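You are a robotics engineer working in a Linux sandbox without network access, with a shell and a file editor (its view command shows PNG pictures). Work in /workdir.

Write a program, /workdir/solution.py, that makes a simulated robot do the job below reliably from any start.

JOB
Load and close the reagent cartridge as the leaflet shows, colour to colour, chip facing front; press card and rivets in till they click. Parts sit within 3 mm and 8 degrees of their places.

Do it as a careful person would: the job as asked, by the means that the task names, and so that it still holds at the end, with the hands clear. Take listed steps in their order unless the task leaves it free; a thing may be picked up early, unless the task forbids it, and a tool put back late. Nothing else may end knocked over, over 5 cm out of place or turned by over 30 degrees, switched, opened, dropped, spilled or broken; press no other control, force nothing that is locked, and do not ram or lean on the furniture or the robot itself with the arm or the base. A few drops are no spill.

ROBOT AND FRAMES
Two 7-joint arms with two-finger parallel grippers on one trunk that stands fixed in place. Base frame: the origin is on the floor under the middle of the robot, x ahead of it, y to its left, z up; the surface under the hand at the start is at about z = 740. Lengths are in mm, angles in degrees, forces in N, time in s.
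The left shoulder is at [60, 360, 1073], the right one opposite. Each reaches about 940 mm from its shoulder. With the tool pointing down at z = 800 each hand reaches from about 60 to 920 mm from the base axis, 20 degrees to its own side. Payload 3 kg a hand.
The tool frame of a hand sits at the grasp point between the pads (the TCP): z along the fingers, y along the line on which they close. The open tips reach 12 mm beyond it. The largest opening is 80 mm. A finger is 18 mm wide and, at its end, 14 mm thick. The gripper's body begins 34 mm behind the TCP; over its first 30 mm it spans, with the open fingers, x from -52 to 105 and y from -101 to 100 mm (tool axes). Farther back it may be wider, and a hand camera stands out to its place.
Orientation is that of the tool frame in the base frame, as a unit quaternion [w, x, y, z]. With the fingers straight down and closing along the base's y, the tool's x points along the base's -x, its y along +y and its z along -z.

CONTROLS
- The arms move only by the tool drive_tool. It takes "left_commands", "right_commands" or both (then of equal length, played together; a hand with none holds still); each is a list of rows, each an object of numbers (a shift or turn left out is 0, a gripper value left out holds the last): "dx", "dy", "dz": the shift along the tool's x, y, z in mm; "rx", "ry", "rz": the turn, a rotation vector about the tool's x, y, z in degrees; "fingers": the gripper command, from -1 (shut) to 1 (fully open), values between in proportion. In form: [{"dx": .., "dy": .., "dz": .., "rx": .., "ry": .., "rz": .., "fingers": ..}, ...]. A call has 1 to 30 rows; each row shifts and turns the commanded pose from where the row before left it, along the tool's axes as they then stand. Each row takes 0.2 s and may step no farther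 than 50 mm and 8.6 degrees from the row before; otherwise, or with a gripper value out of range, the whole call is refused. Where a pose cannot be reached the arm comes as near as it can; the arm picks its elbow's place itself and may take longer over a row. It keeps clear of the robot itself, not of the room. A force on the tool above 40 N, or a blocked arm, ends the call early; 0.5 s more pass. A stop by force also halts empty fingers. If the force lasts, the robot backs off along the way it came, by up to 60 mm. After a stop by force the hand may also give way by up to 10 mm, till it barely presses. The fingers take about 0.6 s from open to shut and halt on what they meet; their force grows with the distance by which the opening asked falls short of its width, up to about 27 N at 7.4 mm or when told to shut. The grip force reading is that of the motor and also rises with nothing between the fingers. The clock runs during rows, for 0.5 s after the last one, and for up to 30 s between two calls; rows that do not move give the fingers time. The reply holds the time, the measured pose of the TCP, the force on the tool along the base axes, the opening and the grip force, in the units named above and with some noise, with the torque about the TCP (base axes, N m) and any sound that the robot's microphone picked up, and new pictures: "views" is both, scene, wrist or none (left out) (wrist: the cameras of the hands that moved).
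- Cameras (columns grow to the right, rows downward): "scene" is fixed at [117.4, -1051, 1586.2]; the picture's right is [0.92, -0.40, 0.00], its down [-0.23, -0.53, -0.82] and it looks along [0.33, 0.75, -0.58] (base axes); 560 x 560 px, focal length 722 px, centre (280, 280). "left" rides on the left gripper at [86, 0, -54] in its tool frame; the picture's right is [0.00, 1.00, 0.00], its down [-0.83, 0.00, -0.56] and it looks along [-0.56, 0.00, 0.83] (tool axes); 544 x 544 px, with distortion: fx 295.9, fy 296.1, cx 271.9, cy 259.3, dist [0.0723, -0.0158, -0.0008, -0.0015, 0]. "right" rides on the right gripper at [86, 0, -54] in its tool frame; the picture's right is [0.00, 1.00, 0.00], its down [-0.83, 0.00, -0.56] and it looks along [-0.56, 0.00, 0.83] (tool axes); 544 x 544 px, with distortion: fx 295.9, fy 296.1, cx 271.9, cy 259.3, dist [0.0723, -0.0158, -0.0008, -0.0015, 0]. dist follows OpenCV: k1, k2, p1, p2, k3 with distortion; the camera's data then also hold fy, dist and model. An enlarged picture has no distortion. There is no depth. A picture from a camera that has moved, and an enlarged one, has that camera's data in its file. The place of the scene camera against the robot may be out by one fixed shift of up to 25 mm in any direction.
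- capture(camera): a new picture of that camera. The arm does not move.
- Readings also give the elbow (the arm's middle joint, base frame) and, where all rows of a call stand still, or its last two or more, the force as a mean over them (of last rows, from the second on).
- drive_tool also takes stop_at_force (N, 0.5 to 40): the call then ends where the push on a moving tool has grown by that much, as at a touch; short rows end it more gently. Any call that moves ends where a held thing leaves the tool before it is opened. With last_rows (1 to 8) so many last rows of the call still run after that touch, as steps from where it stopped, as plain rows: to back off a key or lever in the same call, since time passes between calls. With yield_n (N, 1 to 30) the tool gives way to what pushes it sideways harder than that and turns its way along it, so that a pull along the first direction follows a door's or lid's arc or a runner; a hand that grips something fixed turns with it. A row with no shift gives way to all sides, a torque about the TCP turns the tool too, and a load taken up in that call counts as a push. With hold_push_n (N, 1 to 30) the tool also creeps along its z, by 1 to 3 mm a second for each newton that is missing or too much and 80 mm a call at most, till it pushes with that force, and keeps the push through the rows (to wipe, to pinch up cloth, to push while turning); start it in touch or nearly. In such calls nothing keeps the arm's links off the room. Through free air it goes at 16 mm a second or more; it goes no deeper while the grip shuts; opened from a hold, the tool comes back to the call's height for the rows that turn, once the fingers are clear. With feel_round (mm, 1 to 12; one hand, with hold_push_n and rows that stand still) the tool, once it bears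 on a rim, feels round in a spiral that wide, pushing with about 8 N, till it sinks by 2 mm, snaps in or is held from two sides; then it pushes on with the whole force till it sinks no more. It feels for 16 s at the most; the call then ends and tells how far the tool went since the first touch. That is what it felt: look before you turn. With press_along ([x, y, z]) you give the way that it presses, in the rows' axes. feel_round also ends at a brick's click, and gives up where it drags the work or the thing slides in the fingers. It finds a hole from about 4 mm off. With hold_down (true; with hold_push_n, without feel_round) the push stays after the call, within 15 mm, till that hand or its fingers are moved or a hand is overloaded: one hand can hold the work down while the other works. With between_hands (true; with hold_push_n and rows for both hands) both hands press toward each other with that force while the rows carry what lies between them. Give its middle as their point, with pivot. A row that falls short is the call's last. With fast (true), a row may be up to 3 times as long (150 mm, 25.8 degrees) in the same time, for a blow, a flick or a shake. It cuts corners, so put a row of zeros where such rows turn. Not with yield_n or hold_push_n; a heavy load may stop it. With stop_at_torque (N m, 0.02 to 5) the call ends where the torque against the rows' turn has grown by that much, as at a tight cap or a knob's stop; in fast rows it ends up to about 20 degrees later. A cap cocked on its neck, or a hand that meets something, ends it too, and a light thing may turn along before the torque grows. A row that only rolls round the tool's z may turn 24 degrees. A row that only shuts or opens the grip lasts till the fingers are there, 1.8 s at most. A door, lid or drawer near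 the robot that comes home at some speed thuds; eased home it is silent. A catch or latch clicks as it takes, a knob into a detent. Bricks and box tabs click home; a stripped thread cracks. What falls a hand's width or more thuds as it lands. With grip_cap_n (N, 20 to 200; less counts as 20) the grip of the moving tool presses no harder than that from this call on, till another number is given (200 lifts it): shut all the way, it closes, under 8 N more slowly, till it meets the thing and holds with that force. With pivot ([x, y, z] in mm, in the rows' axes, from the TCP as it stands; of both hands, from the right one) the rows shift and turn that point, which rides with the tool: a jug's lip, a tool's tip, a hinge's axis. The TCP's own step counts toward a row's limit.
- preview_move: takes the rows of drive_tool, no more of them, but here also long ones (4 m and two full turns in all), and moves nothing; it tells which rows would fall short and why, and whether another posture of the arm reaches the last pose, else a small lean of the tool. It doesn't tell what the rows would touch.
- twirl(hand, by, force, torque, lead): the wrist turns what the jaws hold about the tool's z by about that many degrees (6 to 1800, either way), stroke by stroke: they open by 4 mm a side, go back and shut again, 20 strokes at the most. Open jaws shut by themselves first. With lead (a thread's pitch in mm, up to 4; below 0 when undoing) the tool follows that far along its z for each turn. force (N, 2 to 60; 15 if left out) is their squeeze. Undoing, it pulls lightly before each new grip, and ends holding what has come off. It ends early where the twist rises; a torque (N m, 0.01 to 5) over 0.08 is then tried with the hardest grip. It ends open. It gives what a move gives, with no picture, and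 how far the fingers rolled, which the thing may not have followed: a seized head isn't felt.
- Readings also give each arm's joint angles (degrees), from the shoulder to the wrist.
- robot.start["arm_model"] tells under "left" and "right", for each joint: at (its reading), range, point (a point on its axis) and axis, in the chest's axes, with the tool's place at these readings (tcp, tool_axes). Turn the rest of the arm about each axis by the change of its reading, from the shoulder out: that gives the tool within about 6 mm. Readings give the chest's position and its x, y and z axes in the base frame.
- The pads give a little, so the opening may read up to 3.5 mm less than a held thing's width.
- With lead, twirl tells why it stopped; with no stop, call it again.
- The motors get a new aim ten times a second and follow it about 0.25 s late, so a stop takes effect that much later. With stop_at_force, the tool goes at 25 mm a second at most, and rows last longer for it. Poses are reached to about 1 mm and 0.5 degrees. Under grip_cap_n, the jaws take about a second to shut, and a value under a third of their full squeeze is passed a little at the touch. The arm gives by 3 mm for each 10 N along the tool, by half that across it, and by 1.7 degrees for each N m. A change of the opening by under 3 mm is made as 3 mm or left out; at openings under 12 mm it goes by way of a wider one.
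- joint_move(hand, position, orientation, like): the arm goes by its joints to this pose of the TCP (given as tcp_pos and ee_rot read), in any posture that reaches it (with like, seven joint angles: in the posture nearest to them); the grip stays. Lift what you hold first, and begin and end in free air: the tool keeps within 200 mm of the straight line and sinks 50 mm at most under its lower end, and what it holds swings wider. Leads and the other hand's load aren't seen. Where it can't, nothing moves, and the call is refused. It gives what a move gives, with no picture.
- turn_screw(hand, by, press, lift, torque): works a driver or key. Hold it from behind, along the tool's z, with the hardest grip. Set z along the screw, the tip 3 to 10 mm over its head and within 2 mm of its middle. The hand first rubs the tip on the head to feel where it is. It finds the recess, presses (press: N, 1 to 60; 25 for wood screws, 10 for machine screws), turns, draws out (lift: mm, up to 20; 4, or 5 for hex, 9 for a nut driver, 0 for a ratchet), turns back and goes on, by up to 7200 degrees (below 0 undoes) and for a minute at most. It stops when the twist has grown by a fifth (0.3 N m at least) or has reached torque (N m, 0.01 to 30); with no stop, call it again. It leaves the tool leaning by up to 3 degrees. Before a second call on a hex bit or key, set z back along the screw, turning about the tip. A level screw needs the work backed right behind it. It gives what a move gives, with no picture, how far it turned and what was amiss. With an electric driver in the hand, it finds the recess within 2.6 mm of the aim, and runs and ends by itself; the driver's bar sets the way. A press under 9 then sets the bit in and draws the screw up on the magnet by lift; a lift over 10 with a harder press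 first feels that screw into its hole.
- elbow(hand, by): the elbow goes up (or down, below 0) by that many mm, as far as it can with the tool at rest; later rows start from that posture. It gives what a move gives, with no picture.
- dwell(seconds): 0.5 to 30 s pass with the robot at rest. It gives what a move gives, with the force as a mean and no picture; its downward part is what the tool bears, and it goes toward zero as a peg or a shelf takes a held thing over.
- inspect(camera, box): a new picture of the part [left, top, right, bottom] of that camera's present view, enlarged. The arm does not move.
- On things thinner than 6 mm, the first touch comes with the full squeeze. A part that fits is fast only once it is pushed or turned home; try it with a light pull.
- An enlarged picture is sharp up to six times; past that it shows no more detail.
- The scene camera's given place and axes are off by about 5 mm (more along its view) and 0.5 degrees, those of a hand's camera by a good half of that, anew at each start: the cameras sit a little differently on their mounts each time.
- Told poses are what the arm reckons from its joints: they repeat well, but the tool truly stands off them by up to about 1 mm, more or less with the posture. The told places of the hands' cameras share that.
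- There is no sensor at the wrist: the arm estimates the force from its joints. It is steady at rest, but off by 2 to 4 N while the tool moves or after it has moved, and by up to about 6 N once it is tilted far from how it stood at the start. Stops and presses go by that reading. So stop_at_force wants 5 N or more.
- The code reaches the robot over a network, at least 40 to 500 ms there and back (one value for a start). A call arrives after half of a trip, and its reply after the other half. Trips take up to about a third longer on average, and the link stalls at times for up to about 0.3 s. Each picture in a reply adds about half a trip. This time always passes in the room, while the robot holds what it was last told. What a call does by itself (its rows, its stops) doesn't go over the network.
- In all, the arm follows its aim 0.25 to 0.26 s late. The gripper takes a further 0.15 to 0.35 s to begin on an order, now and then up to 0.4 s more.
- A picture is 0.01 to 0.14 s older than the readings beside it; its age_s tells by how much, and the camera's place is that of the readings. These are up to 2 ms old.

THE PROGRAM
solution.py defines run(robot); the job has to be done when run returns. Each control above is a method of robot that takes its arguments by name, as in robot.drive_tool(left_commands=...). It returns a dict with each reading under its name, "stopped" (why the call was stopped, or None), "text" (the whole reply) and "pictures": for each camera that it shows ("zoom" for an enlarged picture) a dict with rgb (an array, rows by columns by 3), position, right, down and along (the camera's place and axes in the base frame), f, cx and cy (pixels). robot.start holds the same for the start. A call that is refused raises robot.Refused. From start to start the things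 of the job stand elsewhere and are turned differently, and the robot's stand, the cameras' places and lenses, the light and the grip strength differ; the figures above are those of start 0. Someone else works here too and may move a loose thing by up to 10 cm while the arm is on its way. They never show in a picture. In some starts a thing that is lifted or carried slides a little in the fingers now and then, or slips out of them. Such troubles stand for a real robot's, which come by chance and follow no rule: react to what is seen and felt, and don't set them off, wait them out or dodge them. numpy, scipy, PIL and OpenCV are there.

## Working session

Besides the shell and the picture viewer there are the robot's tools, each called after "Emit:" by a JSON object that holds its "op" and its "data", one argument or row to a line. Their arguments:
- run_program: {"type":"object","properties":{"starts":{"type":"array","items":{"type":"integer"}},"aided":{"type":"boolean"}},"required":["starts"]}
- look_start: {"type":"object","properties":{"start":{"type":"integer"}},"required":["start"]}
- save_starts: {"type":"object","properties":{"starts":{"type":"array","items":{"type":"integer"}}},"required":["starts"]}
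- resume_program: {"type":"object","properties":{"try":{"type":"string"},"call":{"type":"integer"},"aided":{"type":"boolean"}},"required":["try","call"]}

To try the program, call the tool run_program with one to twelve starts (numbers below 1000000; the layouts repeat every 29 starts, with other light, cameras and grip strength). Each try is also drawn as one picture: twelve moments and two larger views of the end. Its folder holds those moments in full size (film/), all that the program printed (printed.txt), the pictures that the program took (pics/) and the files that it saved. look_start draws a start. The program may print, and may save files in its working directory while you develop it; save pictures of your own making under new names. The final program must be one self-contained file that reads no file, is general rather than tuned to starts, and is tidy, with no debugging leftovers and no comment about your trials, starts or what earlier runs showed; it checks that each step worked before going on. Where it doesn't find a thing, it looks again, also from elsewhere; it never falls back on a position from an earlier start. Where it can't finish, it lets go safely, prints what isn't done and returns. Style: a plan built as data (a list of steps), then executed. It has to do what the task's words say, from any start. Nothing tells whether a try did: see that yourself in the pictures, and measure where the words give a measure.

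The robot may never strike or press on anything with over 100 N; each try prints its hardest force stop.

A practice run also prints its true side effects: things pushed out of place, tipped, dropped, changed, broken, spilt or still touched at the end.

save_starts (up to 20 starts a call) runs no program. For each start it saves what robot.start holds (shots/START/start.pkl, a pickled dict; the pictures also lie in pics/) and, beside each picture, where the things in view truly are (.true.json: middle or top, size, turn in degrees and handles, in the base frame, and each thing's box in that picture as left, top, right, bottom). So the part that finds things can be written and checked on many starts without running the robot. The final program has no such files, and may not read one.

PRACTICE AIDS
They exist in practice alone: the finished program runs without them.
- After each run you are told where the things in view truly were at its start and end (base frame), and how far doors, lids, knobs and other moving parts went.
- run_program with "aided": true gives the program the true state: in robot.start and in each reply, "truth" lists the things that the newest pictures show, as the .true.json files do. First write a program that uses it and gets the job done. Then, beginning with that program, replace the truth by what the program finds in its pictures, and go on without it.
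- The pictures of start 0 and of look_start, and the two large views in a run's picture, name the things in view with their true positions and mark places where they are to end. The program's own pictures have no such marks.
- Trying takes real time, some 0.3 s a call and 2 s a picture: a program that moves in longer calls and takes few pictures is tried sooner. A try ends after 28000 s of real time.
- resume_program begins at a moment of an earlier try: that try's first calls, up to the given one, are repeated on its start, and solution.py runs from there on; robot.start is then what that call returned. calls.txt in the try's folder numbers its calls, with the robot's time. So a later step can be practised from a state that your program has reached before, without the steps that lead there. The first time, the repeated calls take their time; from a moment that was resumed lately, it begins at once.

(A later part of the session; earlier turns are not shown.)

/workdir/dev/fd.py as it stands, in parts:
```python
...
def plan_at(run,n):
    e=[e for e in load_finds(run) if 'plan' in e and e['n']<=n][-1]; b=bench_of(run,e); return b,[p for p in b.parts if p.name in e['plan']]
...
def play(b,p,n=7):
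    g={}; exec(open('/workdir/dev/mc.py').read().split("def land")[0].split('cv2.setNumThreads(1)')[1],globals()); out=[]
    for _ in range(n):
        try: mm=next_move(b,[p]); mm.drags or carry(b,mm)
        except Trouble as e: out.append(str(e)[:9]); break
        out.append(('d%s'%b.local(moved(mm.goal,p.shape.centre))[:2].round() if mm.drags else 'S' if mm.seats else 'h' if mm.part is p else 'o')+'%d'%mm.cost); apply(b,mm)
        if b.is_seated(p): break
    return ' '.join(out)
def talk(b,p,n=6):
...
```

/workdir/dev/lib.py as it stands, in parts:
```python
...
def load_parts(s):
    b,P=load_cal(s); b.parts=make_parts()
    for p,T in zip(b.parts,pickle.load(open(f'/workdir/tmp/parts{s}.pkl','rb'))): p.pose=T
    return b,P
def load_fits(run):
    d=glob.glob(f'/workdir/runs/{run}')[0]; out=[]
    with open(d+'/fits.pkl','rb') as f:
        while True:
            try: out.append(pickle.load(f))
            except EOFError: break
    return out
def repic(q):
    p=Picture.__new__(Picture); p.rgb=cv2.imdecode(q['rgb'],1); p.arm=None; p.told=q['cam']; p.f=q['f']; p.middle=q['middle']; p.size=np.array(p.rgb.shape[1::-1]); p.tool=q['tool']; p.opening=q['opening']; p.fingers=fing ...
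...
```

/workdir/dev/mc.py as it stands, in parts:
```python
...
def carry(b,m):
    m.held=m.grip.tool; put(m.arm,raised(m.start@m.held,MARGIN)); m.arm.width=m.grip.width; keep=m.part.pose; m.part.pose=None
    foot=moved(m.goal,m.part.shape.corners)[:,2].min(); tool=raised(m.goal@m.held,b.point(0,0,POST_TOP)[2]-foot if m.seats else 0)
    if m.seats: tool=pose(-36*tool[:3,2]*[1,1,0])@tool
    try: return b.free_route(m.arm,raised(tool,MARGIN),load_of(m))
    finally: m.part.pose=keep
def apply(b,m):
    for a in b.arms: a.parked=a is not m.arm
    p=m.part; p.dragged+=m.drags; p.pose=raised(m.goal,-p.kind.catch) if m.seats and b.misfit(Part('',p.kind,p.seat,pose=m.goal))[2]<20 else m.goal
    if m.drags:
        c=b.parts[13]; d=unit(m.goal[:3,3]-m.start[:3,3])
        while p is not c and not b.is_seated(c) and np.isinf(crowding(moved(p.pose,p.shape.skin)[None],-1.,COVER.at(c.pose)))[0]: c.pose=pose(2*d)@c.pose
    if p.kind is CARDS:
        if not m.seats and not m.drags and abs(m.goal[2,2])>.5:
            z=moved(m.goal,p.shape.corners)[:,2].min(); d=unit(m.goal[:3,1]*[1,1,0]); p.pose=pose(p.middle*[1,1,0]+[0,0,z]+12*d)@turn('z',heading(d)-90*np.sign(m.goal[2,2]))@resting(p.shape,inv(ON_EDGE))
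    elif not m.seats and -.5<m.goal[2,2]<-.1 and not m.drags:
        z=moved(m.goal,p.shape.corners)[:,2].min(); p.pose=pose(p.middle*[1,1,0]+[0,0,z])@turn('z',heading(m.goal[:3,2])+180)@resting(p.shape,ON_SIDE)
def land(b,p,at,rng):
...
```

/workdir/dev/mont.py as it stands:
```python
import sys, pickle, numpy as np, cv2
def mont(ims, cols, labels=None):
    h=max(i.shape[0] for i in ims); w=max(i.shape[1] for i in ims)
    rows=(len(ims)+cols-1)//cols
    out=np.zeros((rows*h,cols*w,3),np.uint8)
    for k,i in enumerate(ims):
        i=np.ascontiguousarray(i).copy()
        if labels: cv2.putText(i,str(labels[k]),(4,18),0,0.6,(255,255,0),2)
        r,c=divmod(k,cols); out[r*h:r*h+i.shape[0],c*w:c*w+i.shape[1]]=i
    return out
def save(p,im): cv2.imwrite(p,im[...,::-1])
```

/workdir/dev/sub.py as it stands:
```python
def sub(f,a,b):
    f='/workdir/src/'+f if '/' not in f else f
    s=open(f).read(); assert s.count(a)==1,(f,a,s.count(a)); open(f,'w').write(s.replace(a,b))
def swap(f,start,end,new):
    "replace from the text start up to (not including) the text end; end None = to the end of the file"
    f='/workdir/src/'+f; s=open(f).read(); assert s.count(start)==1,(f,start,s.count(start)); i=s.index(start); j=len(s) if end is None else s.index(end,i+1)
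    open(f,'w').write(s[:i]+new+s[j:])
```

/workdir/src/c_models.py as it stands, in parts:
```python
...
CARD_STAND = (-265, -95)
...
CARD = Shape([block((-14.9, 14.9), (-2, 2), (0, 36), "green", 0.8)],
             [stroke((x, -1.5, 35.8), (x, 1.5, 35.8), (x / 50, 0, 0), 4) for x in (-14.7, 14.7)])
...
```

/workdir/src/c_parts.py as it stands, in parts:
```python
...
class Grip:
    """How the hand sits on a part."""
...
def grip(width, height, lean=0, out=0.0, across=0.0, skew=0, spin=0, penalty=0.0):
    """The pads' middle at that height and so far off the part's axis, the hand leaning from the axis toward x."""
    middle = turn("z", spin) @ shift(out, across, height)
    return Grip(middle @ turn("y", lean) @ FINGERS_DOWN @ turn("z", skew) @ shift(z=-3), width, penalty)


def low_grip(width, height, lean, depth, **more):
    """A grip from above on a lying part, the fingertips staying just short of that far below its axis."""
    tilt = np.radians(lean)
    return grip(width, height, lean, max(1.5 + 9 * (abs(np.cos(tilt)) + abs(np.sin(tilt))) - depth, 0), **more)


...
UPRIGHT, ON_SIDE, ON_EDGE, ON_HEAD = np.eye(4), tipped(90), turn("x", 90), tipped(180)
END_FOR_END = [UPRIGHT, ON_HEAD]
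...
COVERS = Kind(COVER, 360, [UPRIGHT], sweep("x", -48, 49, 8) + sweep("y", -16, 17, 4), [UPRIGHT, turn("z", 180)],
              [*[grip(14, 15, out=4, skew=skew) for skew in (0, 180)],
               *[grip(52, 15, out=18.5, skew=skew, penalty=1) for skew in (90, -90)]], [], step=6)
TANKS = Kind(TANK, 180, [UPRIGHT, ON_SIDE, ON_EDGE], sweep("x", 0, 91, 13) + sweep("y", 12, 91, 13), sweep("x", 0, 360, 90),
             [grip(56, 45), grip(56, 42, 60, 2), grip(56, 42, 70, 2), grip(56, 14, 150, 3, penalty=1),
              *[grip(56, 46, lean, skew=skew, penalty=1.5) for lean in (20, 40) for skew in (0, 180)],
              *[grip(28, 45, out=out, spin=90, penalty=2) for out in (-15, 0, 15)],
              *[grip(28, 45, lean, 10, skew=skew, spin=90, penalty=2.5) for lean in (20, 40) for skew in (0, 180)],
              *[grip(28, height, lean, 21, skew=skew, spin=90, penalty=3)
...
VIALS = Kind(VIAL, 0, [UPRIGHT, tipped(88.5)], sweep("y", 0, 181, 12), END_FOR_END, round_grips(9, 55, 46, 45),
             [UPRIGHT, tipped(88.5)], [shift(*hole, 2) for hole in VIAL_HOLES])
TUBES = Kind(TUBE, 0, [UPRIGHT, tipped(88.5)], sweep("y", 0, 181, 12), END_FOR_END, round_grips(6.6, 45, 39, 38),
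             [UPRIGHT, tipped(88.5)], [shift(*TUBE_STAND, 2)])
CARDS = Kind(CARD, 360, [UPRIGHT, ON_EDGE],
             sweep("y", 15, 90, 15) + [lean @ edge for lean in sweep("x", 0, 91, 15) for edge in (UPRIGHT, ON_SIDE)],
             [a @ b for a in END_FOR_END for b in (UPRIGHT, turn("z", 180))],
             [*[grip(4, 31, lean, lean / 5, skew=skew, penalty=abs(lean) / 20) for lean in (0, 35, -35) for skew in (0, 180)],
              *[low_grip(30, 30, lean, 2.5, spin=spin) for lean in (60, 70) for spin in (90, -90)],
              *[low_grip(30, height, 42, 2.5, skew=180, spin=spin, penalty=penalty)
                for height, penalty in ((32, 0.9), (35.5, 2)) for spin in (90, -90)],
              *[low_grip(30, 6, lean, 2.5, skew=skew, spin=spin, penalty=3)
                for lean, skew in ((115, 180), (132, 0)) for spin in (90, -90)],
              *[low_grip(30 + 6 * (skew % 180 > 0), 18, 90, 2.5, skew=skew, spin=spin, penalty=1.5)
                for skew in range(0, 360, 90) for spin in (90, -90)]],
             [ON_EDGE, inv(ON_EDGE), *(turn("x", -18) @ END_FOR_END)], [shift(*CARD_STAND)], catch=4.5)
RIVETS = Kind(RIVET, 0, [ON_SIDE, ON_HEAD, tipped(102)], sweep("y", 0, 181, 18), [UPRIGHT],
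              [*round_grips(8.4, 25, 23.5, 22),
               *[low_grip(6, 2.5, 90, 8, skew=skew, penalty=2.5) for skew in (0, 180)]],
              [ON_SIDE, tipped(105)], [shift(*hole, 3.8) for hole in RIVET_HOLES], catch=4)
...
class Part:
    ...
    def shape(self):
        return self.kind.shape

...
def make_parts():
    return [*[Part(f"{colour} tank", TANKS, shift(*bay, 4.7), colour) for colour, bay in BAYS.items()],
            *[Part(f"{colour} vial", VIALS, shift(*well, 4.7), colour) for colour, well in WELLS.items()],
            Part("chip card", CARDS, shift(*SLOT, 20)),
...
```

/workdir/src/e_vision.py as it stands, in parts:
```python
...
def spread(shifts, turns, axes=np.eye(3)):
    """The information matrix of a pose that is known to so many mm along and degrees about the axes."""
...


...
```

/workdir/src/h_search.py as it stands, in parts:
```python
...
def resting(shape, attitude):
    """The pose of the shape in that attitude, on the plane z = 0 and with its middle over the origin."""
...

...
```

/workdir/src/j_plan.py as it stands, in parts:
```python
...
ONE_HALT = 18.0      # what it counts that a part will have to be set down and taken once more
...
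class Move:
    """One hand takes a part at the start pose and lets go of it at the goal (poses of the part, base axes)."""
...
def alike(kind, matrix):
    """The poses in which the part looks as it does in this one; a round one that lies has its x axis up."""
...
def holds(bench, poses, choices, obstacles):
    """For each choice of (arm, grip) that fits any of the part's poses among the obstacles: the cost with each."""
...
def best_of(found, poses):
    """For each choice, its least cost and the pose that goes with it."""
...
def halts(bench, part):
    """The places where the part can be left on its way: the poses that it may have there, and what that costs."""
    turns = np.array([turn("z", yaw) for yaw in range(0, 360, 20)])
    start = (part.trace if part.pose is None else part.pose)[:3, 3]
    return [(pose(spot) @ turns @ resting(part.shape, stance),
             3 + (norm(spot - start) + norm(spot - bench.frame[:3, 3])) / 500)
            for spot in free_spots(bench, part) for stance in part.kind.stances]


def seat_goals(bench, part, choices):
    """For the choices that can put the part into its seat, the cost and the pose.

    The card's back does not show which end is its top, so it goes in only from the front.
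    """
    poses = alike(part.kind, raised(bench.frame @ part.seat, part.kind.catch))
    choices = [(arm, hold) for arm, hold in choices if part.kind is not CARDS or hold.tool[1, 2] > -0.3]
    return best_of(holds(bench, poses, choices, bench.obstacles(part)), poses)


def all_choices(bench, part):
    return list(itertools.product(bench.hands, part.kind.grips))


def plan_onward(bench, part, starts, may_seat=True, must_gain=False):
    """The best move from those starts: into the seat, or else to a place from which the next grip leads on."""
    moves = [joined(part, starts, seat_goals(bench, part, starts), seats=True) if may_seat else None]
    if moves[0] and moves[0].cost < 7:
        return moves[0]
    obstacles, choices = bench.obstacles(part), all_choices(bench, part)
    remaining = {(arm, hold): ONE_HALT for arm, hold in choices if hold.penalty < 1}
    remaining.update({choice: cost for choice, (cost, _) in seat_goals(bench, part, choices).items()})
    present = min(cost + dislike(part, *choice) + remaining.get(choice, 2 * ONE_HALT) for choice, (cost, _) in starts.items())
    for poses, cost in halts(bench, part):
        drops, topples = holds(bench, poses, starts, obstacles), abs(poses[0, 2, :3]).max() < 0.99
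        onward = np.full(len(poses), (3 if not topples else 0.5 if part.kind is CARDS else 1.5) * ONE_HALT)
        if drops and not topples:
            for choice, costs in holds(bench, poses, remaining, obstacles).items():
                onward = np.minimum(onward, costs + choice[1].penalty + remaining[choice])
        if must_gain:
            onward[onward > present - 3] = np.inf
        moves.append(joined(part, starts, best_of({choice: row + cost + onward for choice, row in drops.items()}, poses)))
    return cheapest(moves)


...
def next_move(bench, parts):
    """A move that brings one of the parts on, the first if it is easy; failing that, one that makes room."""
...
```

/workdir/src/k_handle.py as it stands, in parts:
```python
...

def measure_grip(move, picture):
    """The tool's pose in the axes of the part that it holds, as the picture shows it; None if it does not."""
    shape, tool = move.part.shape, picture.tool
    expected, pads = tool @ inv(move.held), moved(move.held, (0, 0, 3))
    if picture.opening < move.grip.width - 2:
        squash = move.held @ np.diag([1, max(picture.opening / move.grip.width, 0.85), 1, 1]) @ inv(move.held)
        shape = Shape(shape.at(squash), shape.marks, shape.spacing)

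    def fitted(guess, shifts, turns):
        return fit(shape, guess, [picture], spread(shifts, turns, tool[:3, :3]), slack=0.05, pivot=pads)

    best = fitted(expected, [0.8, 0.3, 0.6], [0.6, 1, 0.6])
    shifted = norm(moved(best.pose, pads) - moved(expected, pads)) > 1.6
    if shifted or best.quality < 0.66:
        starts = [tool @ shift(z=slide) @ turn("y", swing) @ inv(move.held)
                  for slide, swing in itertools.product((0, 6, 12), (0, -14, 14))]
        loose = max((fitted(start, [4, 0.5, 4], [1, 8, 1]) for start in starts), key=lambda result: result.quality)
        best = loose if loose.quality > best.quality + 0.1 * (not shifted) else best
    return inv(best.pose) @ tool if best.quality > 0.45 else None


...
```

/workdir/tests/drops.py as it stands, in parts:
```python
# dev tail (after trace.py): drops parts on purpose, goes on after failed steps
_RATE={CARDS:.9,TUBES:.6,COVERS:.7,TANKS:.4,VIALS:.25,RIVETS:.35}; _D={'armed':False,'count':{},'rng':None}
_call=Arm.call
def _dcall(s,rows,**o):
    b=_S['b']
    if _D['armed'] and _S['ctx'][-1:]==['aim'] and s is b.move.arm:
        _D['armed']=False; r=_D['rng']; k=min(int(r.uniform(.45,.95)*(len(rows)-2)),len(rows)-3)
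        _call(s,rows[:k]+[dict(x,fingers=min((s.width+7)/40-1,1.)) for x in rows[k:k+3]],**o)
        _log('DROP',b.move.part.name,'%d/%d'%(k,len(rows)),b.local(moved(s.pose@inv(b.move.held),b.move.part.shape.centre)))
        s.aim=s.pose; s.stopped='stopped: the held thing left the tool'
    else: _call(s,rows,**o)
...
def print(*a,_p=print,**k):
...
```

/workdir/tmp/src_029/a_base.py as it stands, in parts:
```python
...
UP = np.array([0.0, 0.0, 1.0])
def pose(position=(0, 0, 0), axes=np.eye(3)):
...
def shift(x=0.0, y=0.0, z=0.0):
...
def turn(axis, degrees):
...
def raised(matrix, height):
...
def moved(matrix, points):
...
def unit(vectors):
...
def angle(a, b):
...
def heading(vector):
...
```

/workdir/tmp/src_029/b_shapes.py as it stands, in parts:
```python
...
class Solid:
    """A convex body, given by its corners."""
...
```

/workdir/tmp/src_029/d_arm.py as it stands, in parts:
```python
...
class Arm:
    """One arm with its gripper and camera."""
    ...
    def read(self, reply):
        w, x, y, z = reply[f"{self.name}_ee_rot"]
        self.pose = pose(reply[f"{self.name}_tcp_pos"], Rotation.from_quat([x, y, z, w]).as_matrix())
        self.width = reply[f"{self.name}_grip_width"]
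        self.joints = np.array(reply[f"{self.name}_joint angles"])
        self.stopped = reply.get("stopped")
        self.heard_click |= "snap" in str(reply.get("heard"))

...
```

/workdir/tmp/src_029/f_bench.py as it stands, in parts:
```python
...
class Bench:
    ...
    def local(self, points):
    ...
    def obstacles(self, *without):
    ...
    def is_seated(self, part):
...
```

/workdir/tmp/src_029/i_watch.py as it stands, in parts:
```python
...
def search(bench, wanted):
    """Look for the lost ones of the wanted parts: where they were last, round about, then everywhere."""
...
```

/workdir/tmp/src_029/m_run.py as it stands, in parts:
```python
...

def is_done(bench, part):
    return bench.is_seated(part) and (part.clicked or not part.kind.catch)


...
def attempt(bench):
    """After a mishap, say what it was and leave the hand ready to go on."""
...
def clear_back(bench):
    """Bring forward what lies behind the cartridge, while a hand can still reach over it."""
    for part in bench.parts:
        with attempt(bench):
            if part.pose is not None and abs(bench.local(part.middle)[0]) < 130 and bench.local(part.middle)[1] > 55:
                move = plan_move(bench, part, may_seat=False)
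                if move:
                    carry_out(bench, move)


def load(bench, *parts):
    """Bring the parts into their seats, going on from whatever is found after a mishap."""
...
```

```bash
cd /workdir && export OMP_NUM_THREADS=1 OPENBLAS_NUM_THREADS=1; cat > tmp/e.py <<'E'
exec(open('/workdir/dev/sub.py').read())
sub('c_parts.py','''[ON_EDGE, inv(ON_EDGE), *(turn("x", -18) @ END_FOR_END)], [shift(*CARD_STAND)]''','''[UPRIGHT, ON_EDGE, inv(ON_EDGE), *(raised(turn("x", -14), 11) @ END_FOR_END)], [shift(*CARD_STAND)]''')
sub('c_parts.py','''              *[low_grip(30, 30, lean, 2.5, spin=spin) for lean in (60, 70) for spin in (90, -90)],
''','''              *[grip(4, 5, 180, skew=skew, penalty=1) for skew in (0, 180)],
              *[low_grip(30, height, lean, 2.5, spin=spin) for height, lean in ((32, 59), (30, 70)) for spin in (90, -90)],
''')
sub('c_parts.py','''low_grip(30, 6, lean, 2.5, skew=skew, spin=spin, penalty=3)
                for lean, skew in ((115, 180)''','''low_grip(30, 4, lean, 2.5, skew=skew, spin=spin, penalty=2)
                for lean, skew in ((121, 180)''')
swap('j_plan.py','def seat_goals','def all_choices','''def suited(part, choices, goal):
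    """The choices with which the part may be brought to that pose.

    The card's back does not show which end is its top: taken from there, it is toppled over and not stood up.
    """
    if part.kind is not CARDS or abs(goal[2, 2]) < 0.5:
        return choices
    return [(arm, hold) for arm, hold in choices if hold.tool[1, 2] * (1 if topples(goal) else -1) < 0.3]


def topples(matrix):
    return abs(matrix[2, :3]).max() < 0.99


def seat_goals(bench, part, choices):
    """For the choices that can put the part into its seat, the cost and the pose."""
    poses = alike(part.kind, raised(bench.frame @ part.seat, part.kind.catch))
    return best_of(holds(bench, poses, suited(part, choices, poses[0]), bench.obstacles(part)), poses)


''')
sub('j_plan.py','''        drops, topples = holds(bench, poses, starts, obstacles), abs(poses[0, 2, :3]).max() < 0.99
        onward = np.full(len(poses), (3 if not topples else 0.5 if part.kind is CARDS else 1.5) * ONE_HALT)
        if drops and not topples:
''','''        drops = holds(bench, poses, suited(part, starts, poses[0]), obstacles)
        onward = np.full(len(poses), 3 * ONE_HALT)
        if topples(poses[0]):
            onward[:] = (0.5 if part.kind is CARDS else 1.5) * ONE_HALT
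        elif drops:
''')
sub('j_plan.py','''pose(spot) @ turns @ resting(part.shape, stance)''','''pose(spot + stance[:3, 3]) @ turns @ resting(part.shape, stance)''')
E
python3 tmp/e.py; cat > tmp/v.py <<'E'
exec(open('/workdir/dev/lib.py').read())
for run,n in (('029_start86',362),('029_start33',504),('029_start30',413),('029_start43',526),('029_start43',619),('029_start43',707)):
    b,ps=plan_at(run,n); talk(b,ps[0],6)
E
python3 tmp/v.py
```

```text
 seat r0:0 r1:0 r2:1
  at [-23. -57.   7.] axis [ 1.   0.2 -0. ] fz 1.0 starts  -> drag 17
  at [-29. -72.   5.] axis [1.  0.2 0. ] fz 1.0 starts r23:1 r27:2 -> ('right', 23, 90) 27
  at [260.  40.   2.] axis [ 0.8 -0.7 -0. ] fz 1.0 starts r9:1 r11:1 r21:1 r23:1 r25:2 r27:1 -> ('right', 9, 0) 6
  at [414. -70.  -6.] axis [-0.5  0.9  0. ] fz 1.0 starts r11:4 r17:1 r19:1 r21:2 r23:1 r25:1 r27:1 -> drag 19
  at [408. -84.  -6.] axis [-0.5  0.9  0. ] fz 1.0 starts r11:3 r17:1 r19:1 r21:2 r23:1 r25:1 r27:1 -> drag 27
  at [414. -99.  -6.] axis [-0.5  0.9  0. ] fz 1.0 starts r11:3 r17:1 r19:1 r21:2 r23:1 r25:1 r27:1 -> drag 35
 seat r0:2 r1:0 r2:1 r13:2 r15:1 l0:0 l4:1 l9:2 l13:1 l15:0
  at [-63. -67.   5.] axis [-0.   1.   0.1] fz 1.0 starts  -> drag 14
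  at [-52. -78.   7.] axis [-0.   1.   0.1] fz 1.0 starts r21:1 r25:1 l21:1 l25:1 -> ('left', 21, 90) 10
  at [-260.    0.    2.] axis [-1.   0.2  0. ] fz 1.0 starts r23:3 r25:3 r27:3 l9:1 l11:1 l13:1 l15:1 l21:1 l23:1 l25:1 l27:1 -> ('left', 13, 'SEAT') 3
 seat r0:2 r1:0 r2:1 r9:2 r13:1 r15:1 l0:0 l1:2 l2:2 l4:1 l9:2 l11:5 l13:1 l15:1
  at [-146.  -80.    1.] axis [-0.3 -1.   0. ] fz -1.0 starts  -> drag 19
  at [-114.  -80.    2.] axis [-0.3 -1.  -0. ] fz -1.0 starts  -> drag 21
  at [-132. -125.    2.] axis [-0.3 -1.  -0. ] fz -1.0 starts r8:3 r10:2 l8:4 l10:2 -> ('right', 8, 14) 17
  at [232.  41.  13.] axis [1.  0.1 0. ] fz 1.0 starts r9:0 r11:0 r13:0 r15:0 r21:0 r25:1 -> ('right', 13, 'SEAT') 2
 seat r0:2 r1:0 r2:1 r9:2 r13:0 r15:0 l0:0 l1:2 l2:1 l4:1 l9:2 l11:5 l13:1 l15:1
  at [-104. -130.    6.] axis [ 0. -1.  0.] fz -1.0 starts r8:2 r10:1 r12:2 r14:2 r20:1 l8:2 l10:1 l12:4 l14:4 l20:1 -> ('left', 8, 14) 16
  at [-312.   16.   13.] axis [-1.  -0.3 -0. ] fz 1.0 starts l9:0 l11:0 l13:1 l15:1 l19:0 l21:0 l23:0 l25:2 l27:0 -> ('left', 13, 'SEAT') 2
 seat r0:2 r1:0 r2:1 r9:2 r13:0 r15:0 l0:0 l1:2 l2:1 l4:1 l9:2 l11:5 l13:1 l15:1
  at [-154.  -44.    5.] axis [-0.3 -1.   0. ] fz -1.0 starts  -> drag 14
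  at [-168.  -38.    6.] axis [-0.3 -1.  -0. ] fz -1.0 starts l22:1 l26:1 -> ('left', 22, 90) 26
  at [ 200. -180.    2.] axis [-0.8 -0.6 -0. ] fz -1.0 starts r10:2 r12:1 r14:1 r20:1 r22:2 r24:1 r26:1 l8:1 l10:1 l20:1 l22:1 l24:1 l26:1 -> ('left', 8, 14) 14
  at [ 201. -192.   13.] axis [ 0.1 -1.   0. ] fz 1.0 starts r11:1 r19:1 r21:0 r23:1 r25:0 r27:0 l9:1 l11:0 l13:1 l15:1 l21:0 l23:0 l25:0 l27:2 -> ('left', 13, 'SEAT') 2
 seat r0:2 r1:0 r2:1 r9:2 r13:0 r15:0 l0:0 l1:2 l2:1 l4:1 l9:2 l11:5 l13:1 l15:1
  at [-42. -38.  43.] axis [-0.5 -0.  -0.8] fz 0.0 starts  -> drag 11
  at [-48. -53.  43.] axis [-0.5 -0.  -0.8] fz 0.0 starts r6:1 l6:1 l19:3 -> ('left', 19, 90) 14
  at [ 200. -180.    2.] axis [ 0.9 -0.4  0. ] fz 1.0 starts r9:2 r11:1 r13:2 r15:2 r19:2 r21:1 r23:1 r25:3 r27:1 l17:2 l19:2 l21:3 l23:1 l25:1 l27:1 -> ('right', 13, 'SEAT') 4
```

```bash
cd /workdir && export OMP_NUM_THREADS=1 OPENBLAS_NUM_THREADS=1; cat > tmp/e.py <<'E'
exec(open('/workdir/dev/sub.py').read())
sub('/workdir/dev/mc.py','''abs(m.goal[2,2])>.5:
            z=moved(m.goal,p.shape.corners)[:,2].min();''','''topples(m.goal):
            z=moved(m.goal,p.shape.corners)[:,2].min()-11;''')
E
python3 tmp/e.py; cat > dev/mc2.py <<'E'
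"kinematic Monte Carlo of drops close to the cartridge: mc2.py seed count"
exec(open('/workdir/dev/mc.py').read().split("def job")[0])
def job(a):
    s,seed=a; rng=np.random.default_rng([s,seed]); b,P=load_parts(s); del P; out=[]; base=[p.pose for p in b.parts]
    for k in (11,11,12,rng.integers(3),rng.integers(3,11),rng.integers(7,11),rng.integers(14,18)):
        for i,q in enumerate(b.parts): q.pose=b.frame@q.seat if i<k else base[i]; q.dragged=0
        p=b.parts[k]; at=moved(b.frame,p.seat[:3,3]); at=at+unit(p.middle-at)*rng.uniform(0,90); T=land(b,p,at,rng)
        if T is None: continue
        p.pose=T; state=[q.pose for q in b.parts]; steps=''; res='loop'
        for _ in range(9):
            try: mm=next_move(b,[p]); mm.drags or carry(b,mm)
            except Trouble as e: res=str(e)[:14]; break
            steps+='d' if mm.drags else 'S' if mm.seats else 'h' if mm.part is p else 'o'; apply(b,mm)
            if b.is_seated(p): res='ok'; break
        out.append(('drop',s,p.name,res,steps,b.local(moved(T,p.shape.centre)).round().astype(int).tolist(),round(angle(T[:3,2],UP)),round(heading(b.frame[:3,:3].T@T[:3,2])),state))
    return out
if __name__=='__main__':
    seed,count=int(sys.argv[1]),int(sys.argv[2]); allr=[]
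    with Pool(2) as pool:
        for r in pool.imap_unordered(job,[(s,seed+i) for i in range(count) for s in [0,1,2,4,5,8,11,14,16,18,20,23,28]]): allr+=r
    pickle.dump(allr,open('/workdir/tmp/mc.pkl','wb')); import collections
    for k in ('card','tube','tank','vial','rivet'): print(k,collections.Counter(r[4] if r[3]=='ok' else 'FAIL' for r in allr if k in r[2]).most_common())
    for i,r in enumerate(allr):
        if r[3]!='ok': print(i,*r[1:8])
E
time python3 dev/mc2.py 0 2
```

```text
card [('hS', 17), ('hhS', 8), ('S', 6), ('dhS', 5), ('dhhS', 5), ('dS', 4), ('ohS', 3), ('FAIL', 2), ('dhhhS', 1), ('dohS', 1)]
tube [('hS', 11), ('dhS', 6), ('dS', 4), ('S', 4), ('FAIL', 1)]
tank [('S', 19), ('hS', 7)]
vial [('S', 26), ('hS', 11), ('dhS', 6), ('hhS', 5), ('dS', 4)]
rivet [('S', 15), ('hhS', 6), ('dS', 3), ('hS', 2)]
85 0 chip card loop dohdddddd [-85, -68, 2] 90 178
92 28 chip card loop hdddddddd [-76, -126, 6] 90 132
170 23 library tube no grip fits o  [-109, -48, 14] 88 83
real	3m32.336s
user	6m41.028s
sys	0m3.402s
```

```bash
cd /workdir && export OMP_NUM_THREADS=1 OPENBLAS_NUM_THREADS=1; cat > dev/mct.py <<'E'
exec(open('/workdir/dev/lib.py').read())
R=pickle.load(open('tmp/mc.pkl','rb'))
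for i in map(int,sys.argv[1:]):
    r=R[i]; b,P=load_parts(r[1])
    for q,T in zip(b.parts,r[-1]): q.pose=T
    p=[q for q in b.parts if q.name==r[2]][0]; talk(b,p,5)
E
python3 dev/mct.py 85 92
```

```text
 seat l0:0 l4:1 l9:1 l11:3 l13:1 l15:1 r0:1 r1:0 r2:1 r13:1 r15:1
  at [-85. -68.   2.] axis [-1.  0.  0.] fz -1.0 starts  -> drag 21
  at [-91. -83.   2.] axis [-1.  0. -0.] fz -1.0 starts  -> ('left', 0, 0) 5
  at [-91. -83.   2.] axis [-1.  0. -0.] fz -1.0 starts l26:1 r26:1 -> ('left', 26, 90) 26
  at [-220.   40.    2.] axis [-0.9  0.4  0. ] fz -1.0 starts l10:1 l20:1 l22:1 l24:1 l26:1 -> drag 17
  at [-220.   24.    2.] axis [-0.9  0.4 -0. ] fz -1.0 starts l10:1 l20:1 l22:1 l24:1 l26:1 -> drag 25
 seat r0:0 r1:0 r2:1
  at [ -76. -126.    6.] axis [-0.7  0.7 -0. ] fz -1.0 starts r16:3 r24:1 -> ('right', 24, 90) 27
  at [260.  40.   2.] axis [-0.8 -0.6  0. ] fz -1.0 starts r10:1 r20:1 r22:2 r24:1 r26:1 -> drag 9
  at [275.  46.   2.] axis [-0.8 -0.6  0. ] fz -1.0 starts r10:1 r20:1 r22:2 r24:1 r26:1 -> drag 17
  at [260.  52.   2.] axis [-0.8 -0.6  0. ] fz -1.0 starts r10:1 r20:1 r22:3 r24:1 r26:1 -> drag 25
  at [275.  46.   2.] axis [-0.8 -0.6  0. ] fz -1.0 starts r10:1 r20:1 r22:2 r24:1 r26:1 -> drag 33
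```

```bash
cd /workdir && export OMP_NUM_THREADS=1 OPENBLAS_NUM_THREADS=1; cat > tmp/e.py <<'E'
exec(open('/workdir/dev/sub.py').read())
swap('c_parts.py','''              *[low_grip(30, height, lean, 2.5, spin=spin) for''','''              *[low_grip(30 + 6''','''              *[low_grip(30, height, lean, 2.5, skew=skew, spin=spin, penalty=penalty)
                for height, lean, skew, penalty in ((32, 59, 0, 0), (30, 70, 0, 1), (32, 42, 180, 1),
                                                    (35.5, 42, 180, 2), (4, 121, 180, 2), (4, 132, 0, 2))
                for spin in (90, -90)],
''')
sub('d_arm.py','''        self.stopped = reply.get("stopped")
''','''        self.stopped, self.clock = reply.get("stopped"), reply["clock"]
''')
sub('m_run.py','''def is_done(''','''PATIENCE = 7000.0        # s on the robot's clock, after which nothing more is tried


def is_done(''')
sub('m_run.py','''        with attempt(bench):
            search(bench, parts)
''','''        if max(arm.clock for arm in bench.arms) > PATIENCE:
            break
        with attempt(bench):
            search(bench, parts)
''')
sub('/workdir/tests/drops.py','_call=Arm.call','PATIENCE=3000; _call=Arm.call')
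sub('/workdir/tests/drops.py','{CARDS:.9,TUBES:.6,COVERS:.7,TANKS:.4,VIALS:.25,RIVETS:.35}','{CARDS:1.,TUBES:.7,COVERS:.3,TANKS:.15,VIALS:.3,RIVETS:.3}')
sub('/workdir/tests/drops.py','r.uniform(.45,.95)','r.uniform(.25,.9)')
E
python3 tmp/e.py; python3 dev/mct.py 85 92 | cut -c1-40,90-; (python3 dev/det.py 2>&1 | tail -15 | cut -c1-200) & cat > dev/refit.py <<'E'
"re-run recorded card fits of the ordinary flow with the present code"
exec(open('/workdir/dev/lib.py').read())
for f in sorted(glob.glob('runs/02[3-9]_*/fits.pkl')):
    run=f.split('/')[1]; o=[]
    for e in load_fits(run):
        if e['shape']!='CARD' or len(o)>3: continue
        p=repic(e['pics'][0]); oth=[Solid(c,None,a) for c,a in e['others']]
        if e['ctx']=='measure_grip':
            part=make_parts()[11]; h=inv(e['guess'])@p.tool; m=Move(0,part,None,Grip(h,4 if p.opening<10 else 30),None,None,held=h); Q=[]; f0=fit
            def fit(*a,**k): r=f0(*a,**k); Q.append(r.quality); return r
            r=measure_grip(m,p); fit=f0
            o.append('G q%.2f '%Q[0]+('NONE' if r is None else 'd%.1f'%norm((p.tool@inv(r))[:3,3]-e['pose'][:3,3])))
        else:
            r=fit(CARD,e['guess'],[p],spread([3,3,.5],[1,1,4]),oth,(5,3,1.5,.8),slack=.05); o.append('s %.2f d%.1f'%(r.found[0],norm(moved(r.pose,(0,0,30))-moved(e['pose'],(0,0,30)))))
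    if o: print(run[:3]+run[9:],' | '.join(o))
E
python3 dev/refit.py; wait
```

```text
 seat l0:0 l4:1 l9:1 l11:3 l13:1 l15:1 r
  at [-85. -68.   2.] axis [-1.  0.  0.]
  at [-91. -83.   2.] axis [-1.  0. -0.]
  at [-91. -83.   2.] axis [-1.  0. -0.]7
  at [-220.   40.    2.] axis [-0.8 -0.63 l26:2 -> ('left', 8, 14) 16
  at [-448. -191.   -6.] axis [-0.7  0.7 l21:2 l25:2 l27:2 r17:1 r19:2 -> ('left', 9, 'SEAT') 3
 seat r0:0 r1:0 r2:1
  at [ -76. -126.    6.] axis [-0.7  0.7, 90) 27
  at [260.  40.   2.] axis [ 0.9 -0.4  020:1 r22:1 r24:1 r26:2 -> ('right', 12, 14) 18
  at [ 386. -210.   -6.] axis [ 0.5 -0.9 r21:1 r23:1 r25:2 r27:1 -> ('right', 9, 0) 5
  at [ 380. -200.   10.] axis [-0.  0.  r9:0 r13:1 r15:0 -> ('right', 0, 'SEAT') 0
0231 s 0.94 d0.1 | G q0.72 d0.0 | s 0.92 d0.0
02311 s 0.94 d0.0 | G q0.71 d0.0 | s 0.92 d0.0
02314 s 0.94 d0.0 | G q0.57 d0.1 | s 0.94 d1.2
02318 s 0.87 d0.0 | s 0.22 d0.8 | s 0.11 d5.2 | s 0.21 d1.0
02320 s 0.93 d0.1 | G q0.66 d0.0 | s 0.95 d0.4 | s 0.90 d0.3
0234 s 0.93 d0.1 | G q0.69 d0.0 | s 0.91 d0.1
0235 s 0.95 d0.0 | G q0.62 d0.0 | s 0.92 d0.1
0238 s 0.90 d0.0 | G q0.59 d0.0 | s 0.90 d0.1
02512 s 0.95 d0.0 | s 0.93 d0.3 | s 0.94 d0.1 | G q0.47 d7.5
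02513 s 0.96 d0.0 | s 0.97 d0.0 | G q0.55 d0.0 | s 0.93 d0.1
02517 s 0.96 d0.0 | G q0.68 d0.0 | s 0.92 d0.0
02521 s 0.91 d0.1 | s 0.93 d0.1 | G q0.56 d6.9 | s 0.89 d0.8
02522 s 0.95 d0.0 | s 0.77 d0.2 | s 0.91 d0.0 | s 0.95 d0.5
02526 s 0.96 d0.0 | s 0.96 d3.0 | G q0.81 d3.9 | s 0.96 d0.1
0253 s 0.95 d0.0 | s 0.66 d1.6 | G q0.71 d0.3 | s 0.76 d0.5
0256 s 0.91 d0.1 | s 0.45 d2.4 | s 0.86 d0.4 | s 0.73 d1.5
02627 s 0.94 d0.0 | G q0.57 d0.0 | s 0.92 d0.1
02715 s 0.95 d0.0 | G q0.60 d0.0 | s 0.94 d0.1
02724 s 0.95 d0.0 | G q0.57 d0.0 | s 0.92 d0.5
02734 s 0.91 d0.5 | G q0.53 d0.0 | s 0.90 d0.0
02745 s 0.89 d0.1 | G q0.46 d0.1 | s 0.87 d0.0
02757 s 0.94 d0.0 | G q0.58 d0.1 | s 0.95 d0.0
02765 s 0.96 d0.0 | G q0.52 d0.1 | s 0.94 d0.1
02819 s 0.94 d0.1 | s 0.44 d0.6 | G q0.48 d11.5 | G q0.72 d0.1
02825 s 0.94 d0.1 | s 0.92 d0.0 | G q0.63 d0.4 | s 0.91 d0.7
02837 s 0.93 d0.1 | s 0.94 d0.1
02838 s 0.94 d0.0 | s 0.89 d0.0 | G q0.55 d0.0 | s 0.89 d0.0
02839 s 0.93 d0.0 | s 0.85 d0.2 | G q0.77 d0.1 | s 0.88 d0.7
02852 s 0.91 d0.0 | G q0.61 d0.0 | s 0.92 d0.1
02919 s 0.91 d0.3 | s 0.89 d0.7 | G q0.51 d2.6 | s 0.96 d0.0
02930 s 0.96 d0.0 | s 0.90 d0.1 | s 0.91 d0.1 | s 0.65 d0.6
02933 s 0.93 d0.1 | s 0.86 d0.4 | s 0.71 d2.8 | s 0.94 d0.5
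02937 s 0.94 d0.1 | s 0.97 d0.0 | G q0.76 d0.1 | s 0.96 d0.3
02943 s 0.94 d0.0 | s 0.95 d0.1 | G q0.59 d5.3 | G q0.82 d0.1
02986 s 0.95 d0.1
0 (18s) 
1 (22s) amb front left rivet; riv? [-426. -220.    0.] t88 q0.53; extra 1 0.83|[(0.51, [-312.0, -212.0, 27.0])]
2 (21s) 
4 (19s) 
5 (16s) 
8 (16s) amb back right rivet; riv? [-189. -229.    2.] t102 q0.56; extra 1 0.68|[(0.56, [-52.0, -210.0, 16.0])]
11 (16s) extra 1 0.79|[(0.58, [-220.0, -209.0, 22.0]), (0.55, [-281.0, -209.0, 22.0])]
14 (22s) extra 1 0.78|[(0.51, [-289.0, -209.0, 19.0])]
16 (24s) 
18 (13s) 
20 (14s) 
23 (14s) 
28 (18s) 
```

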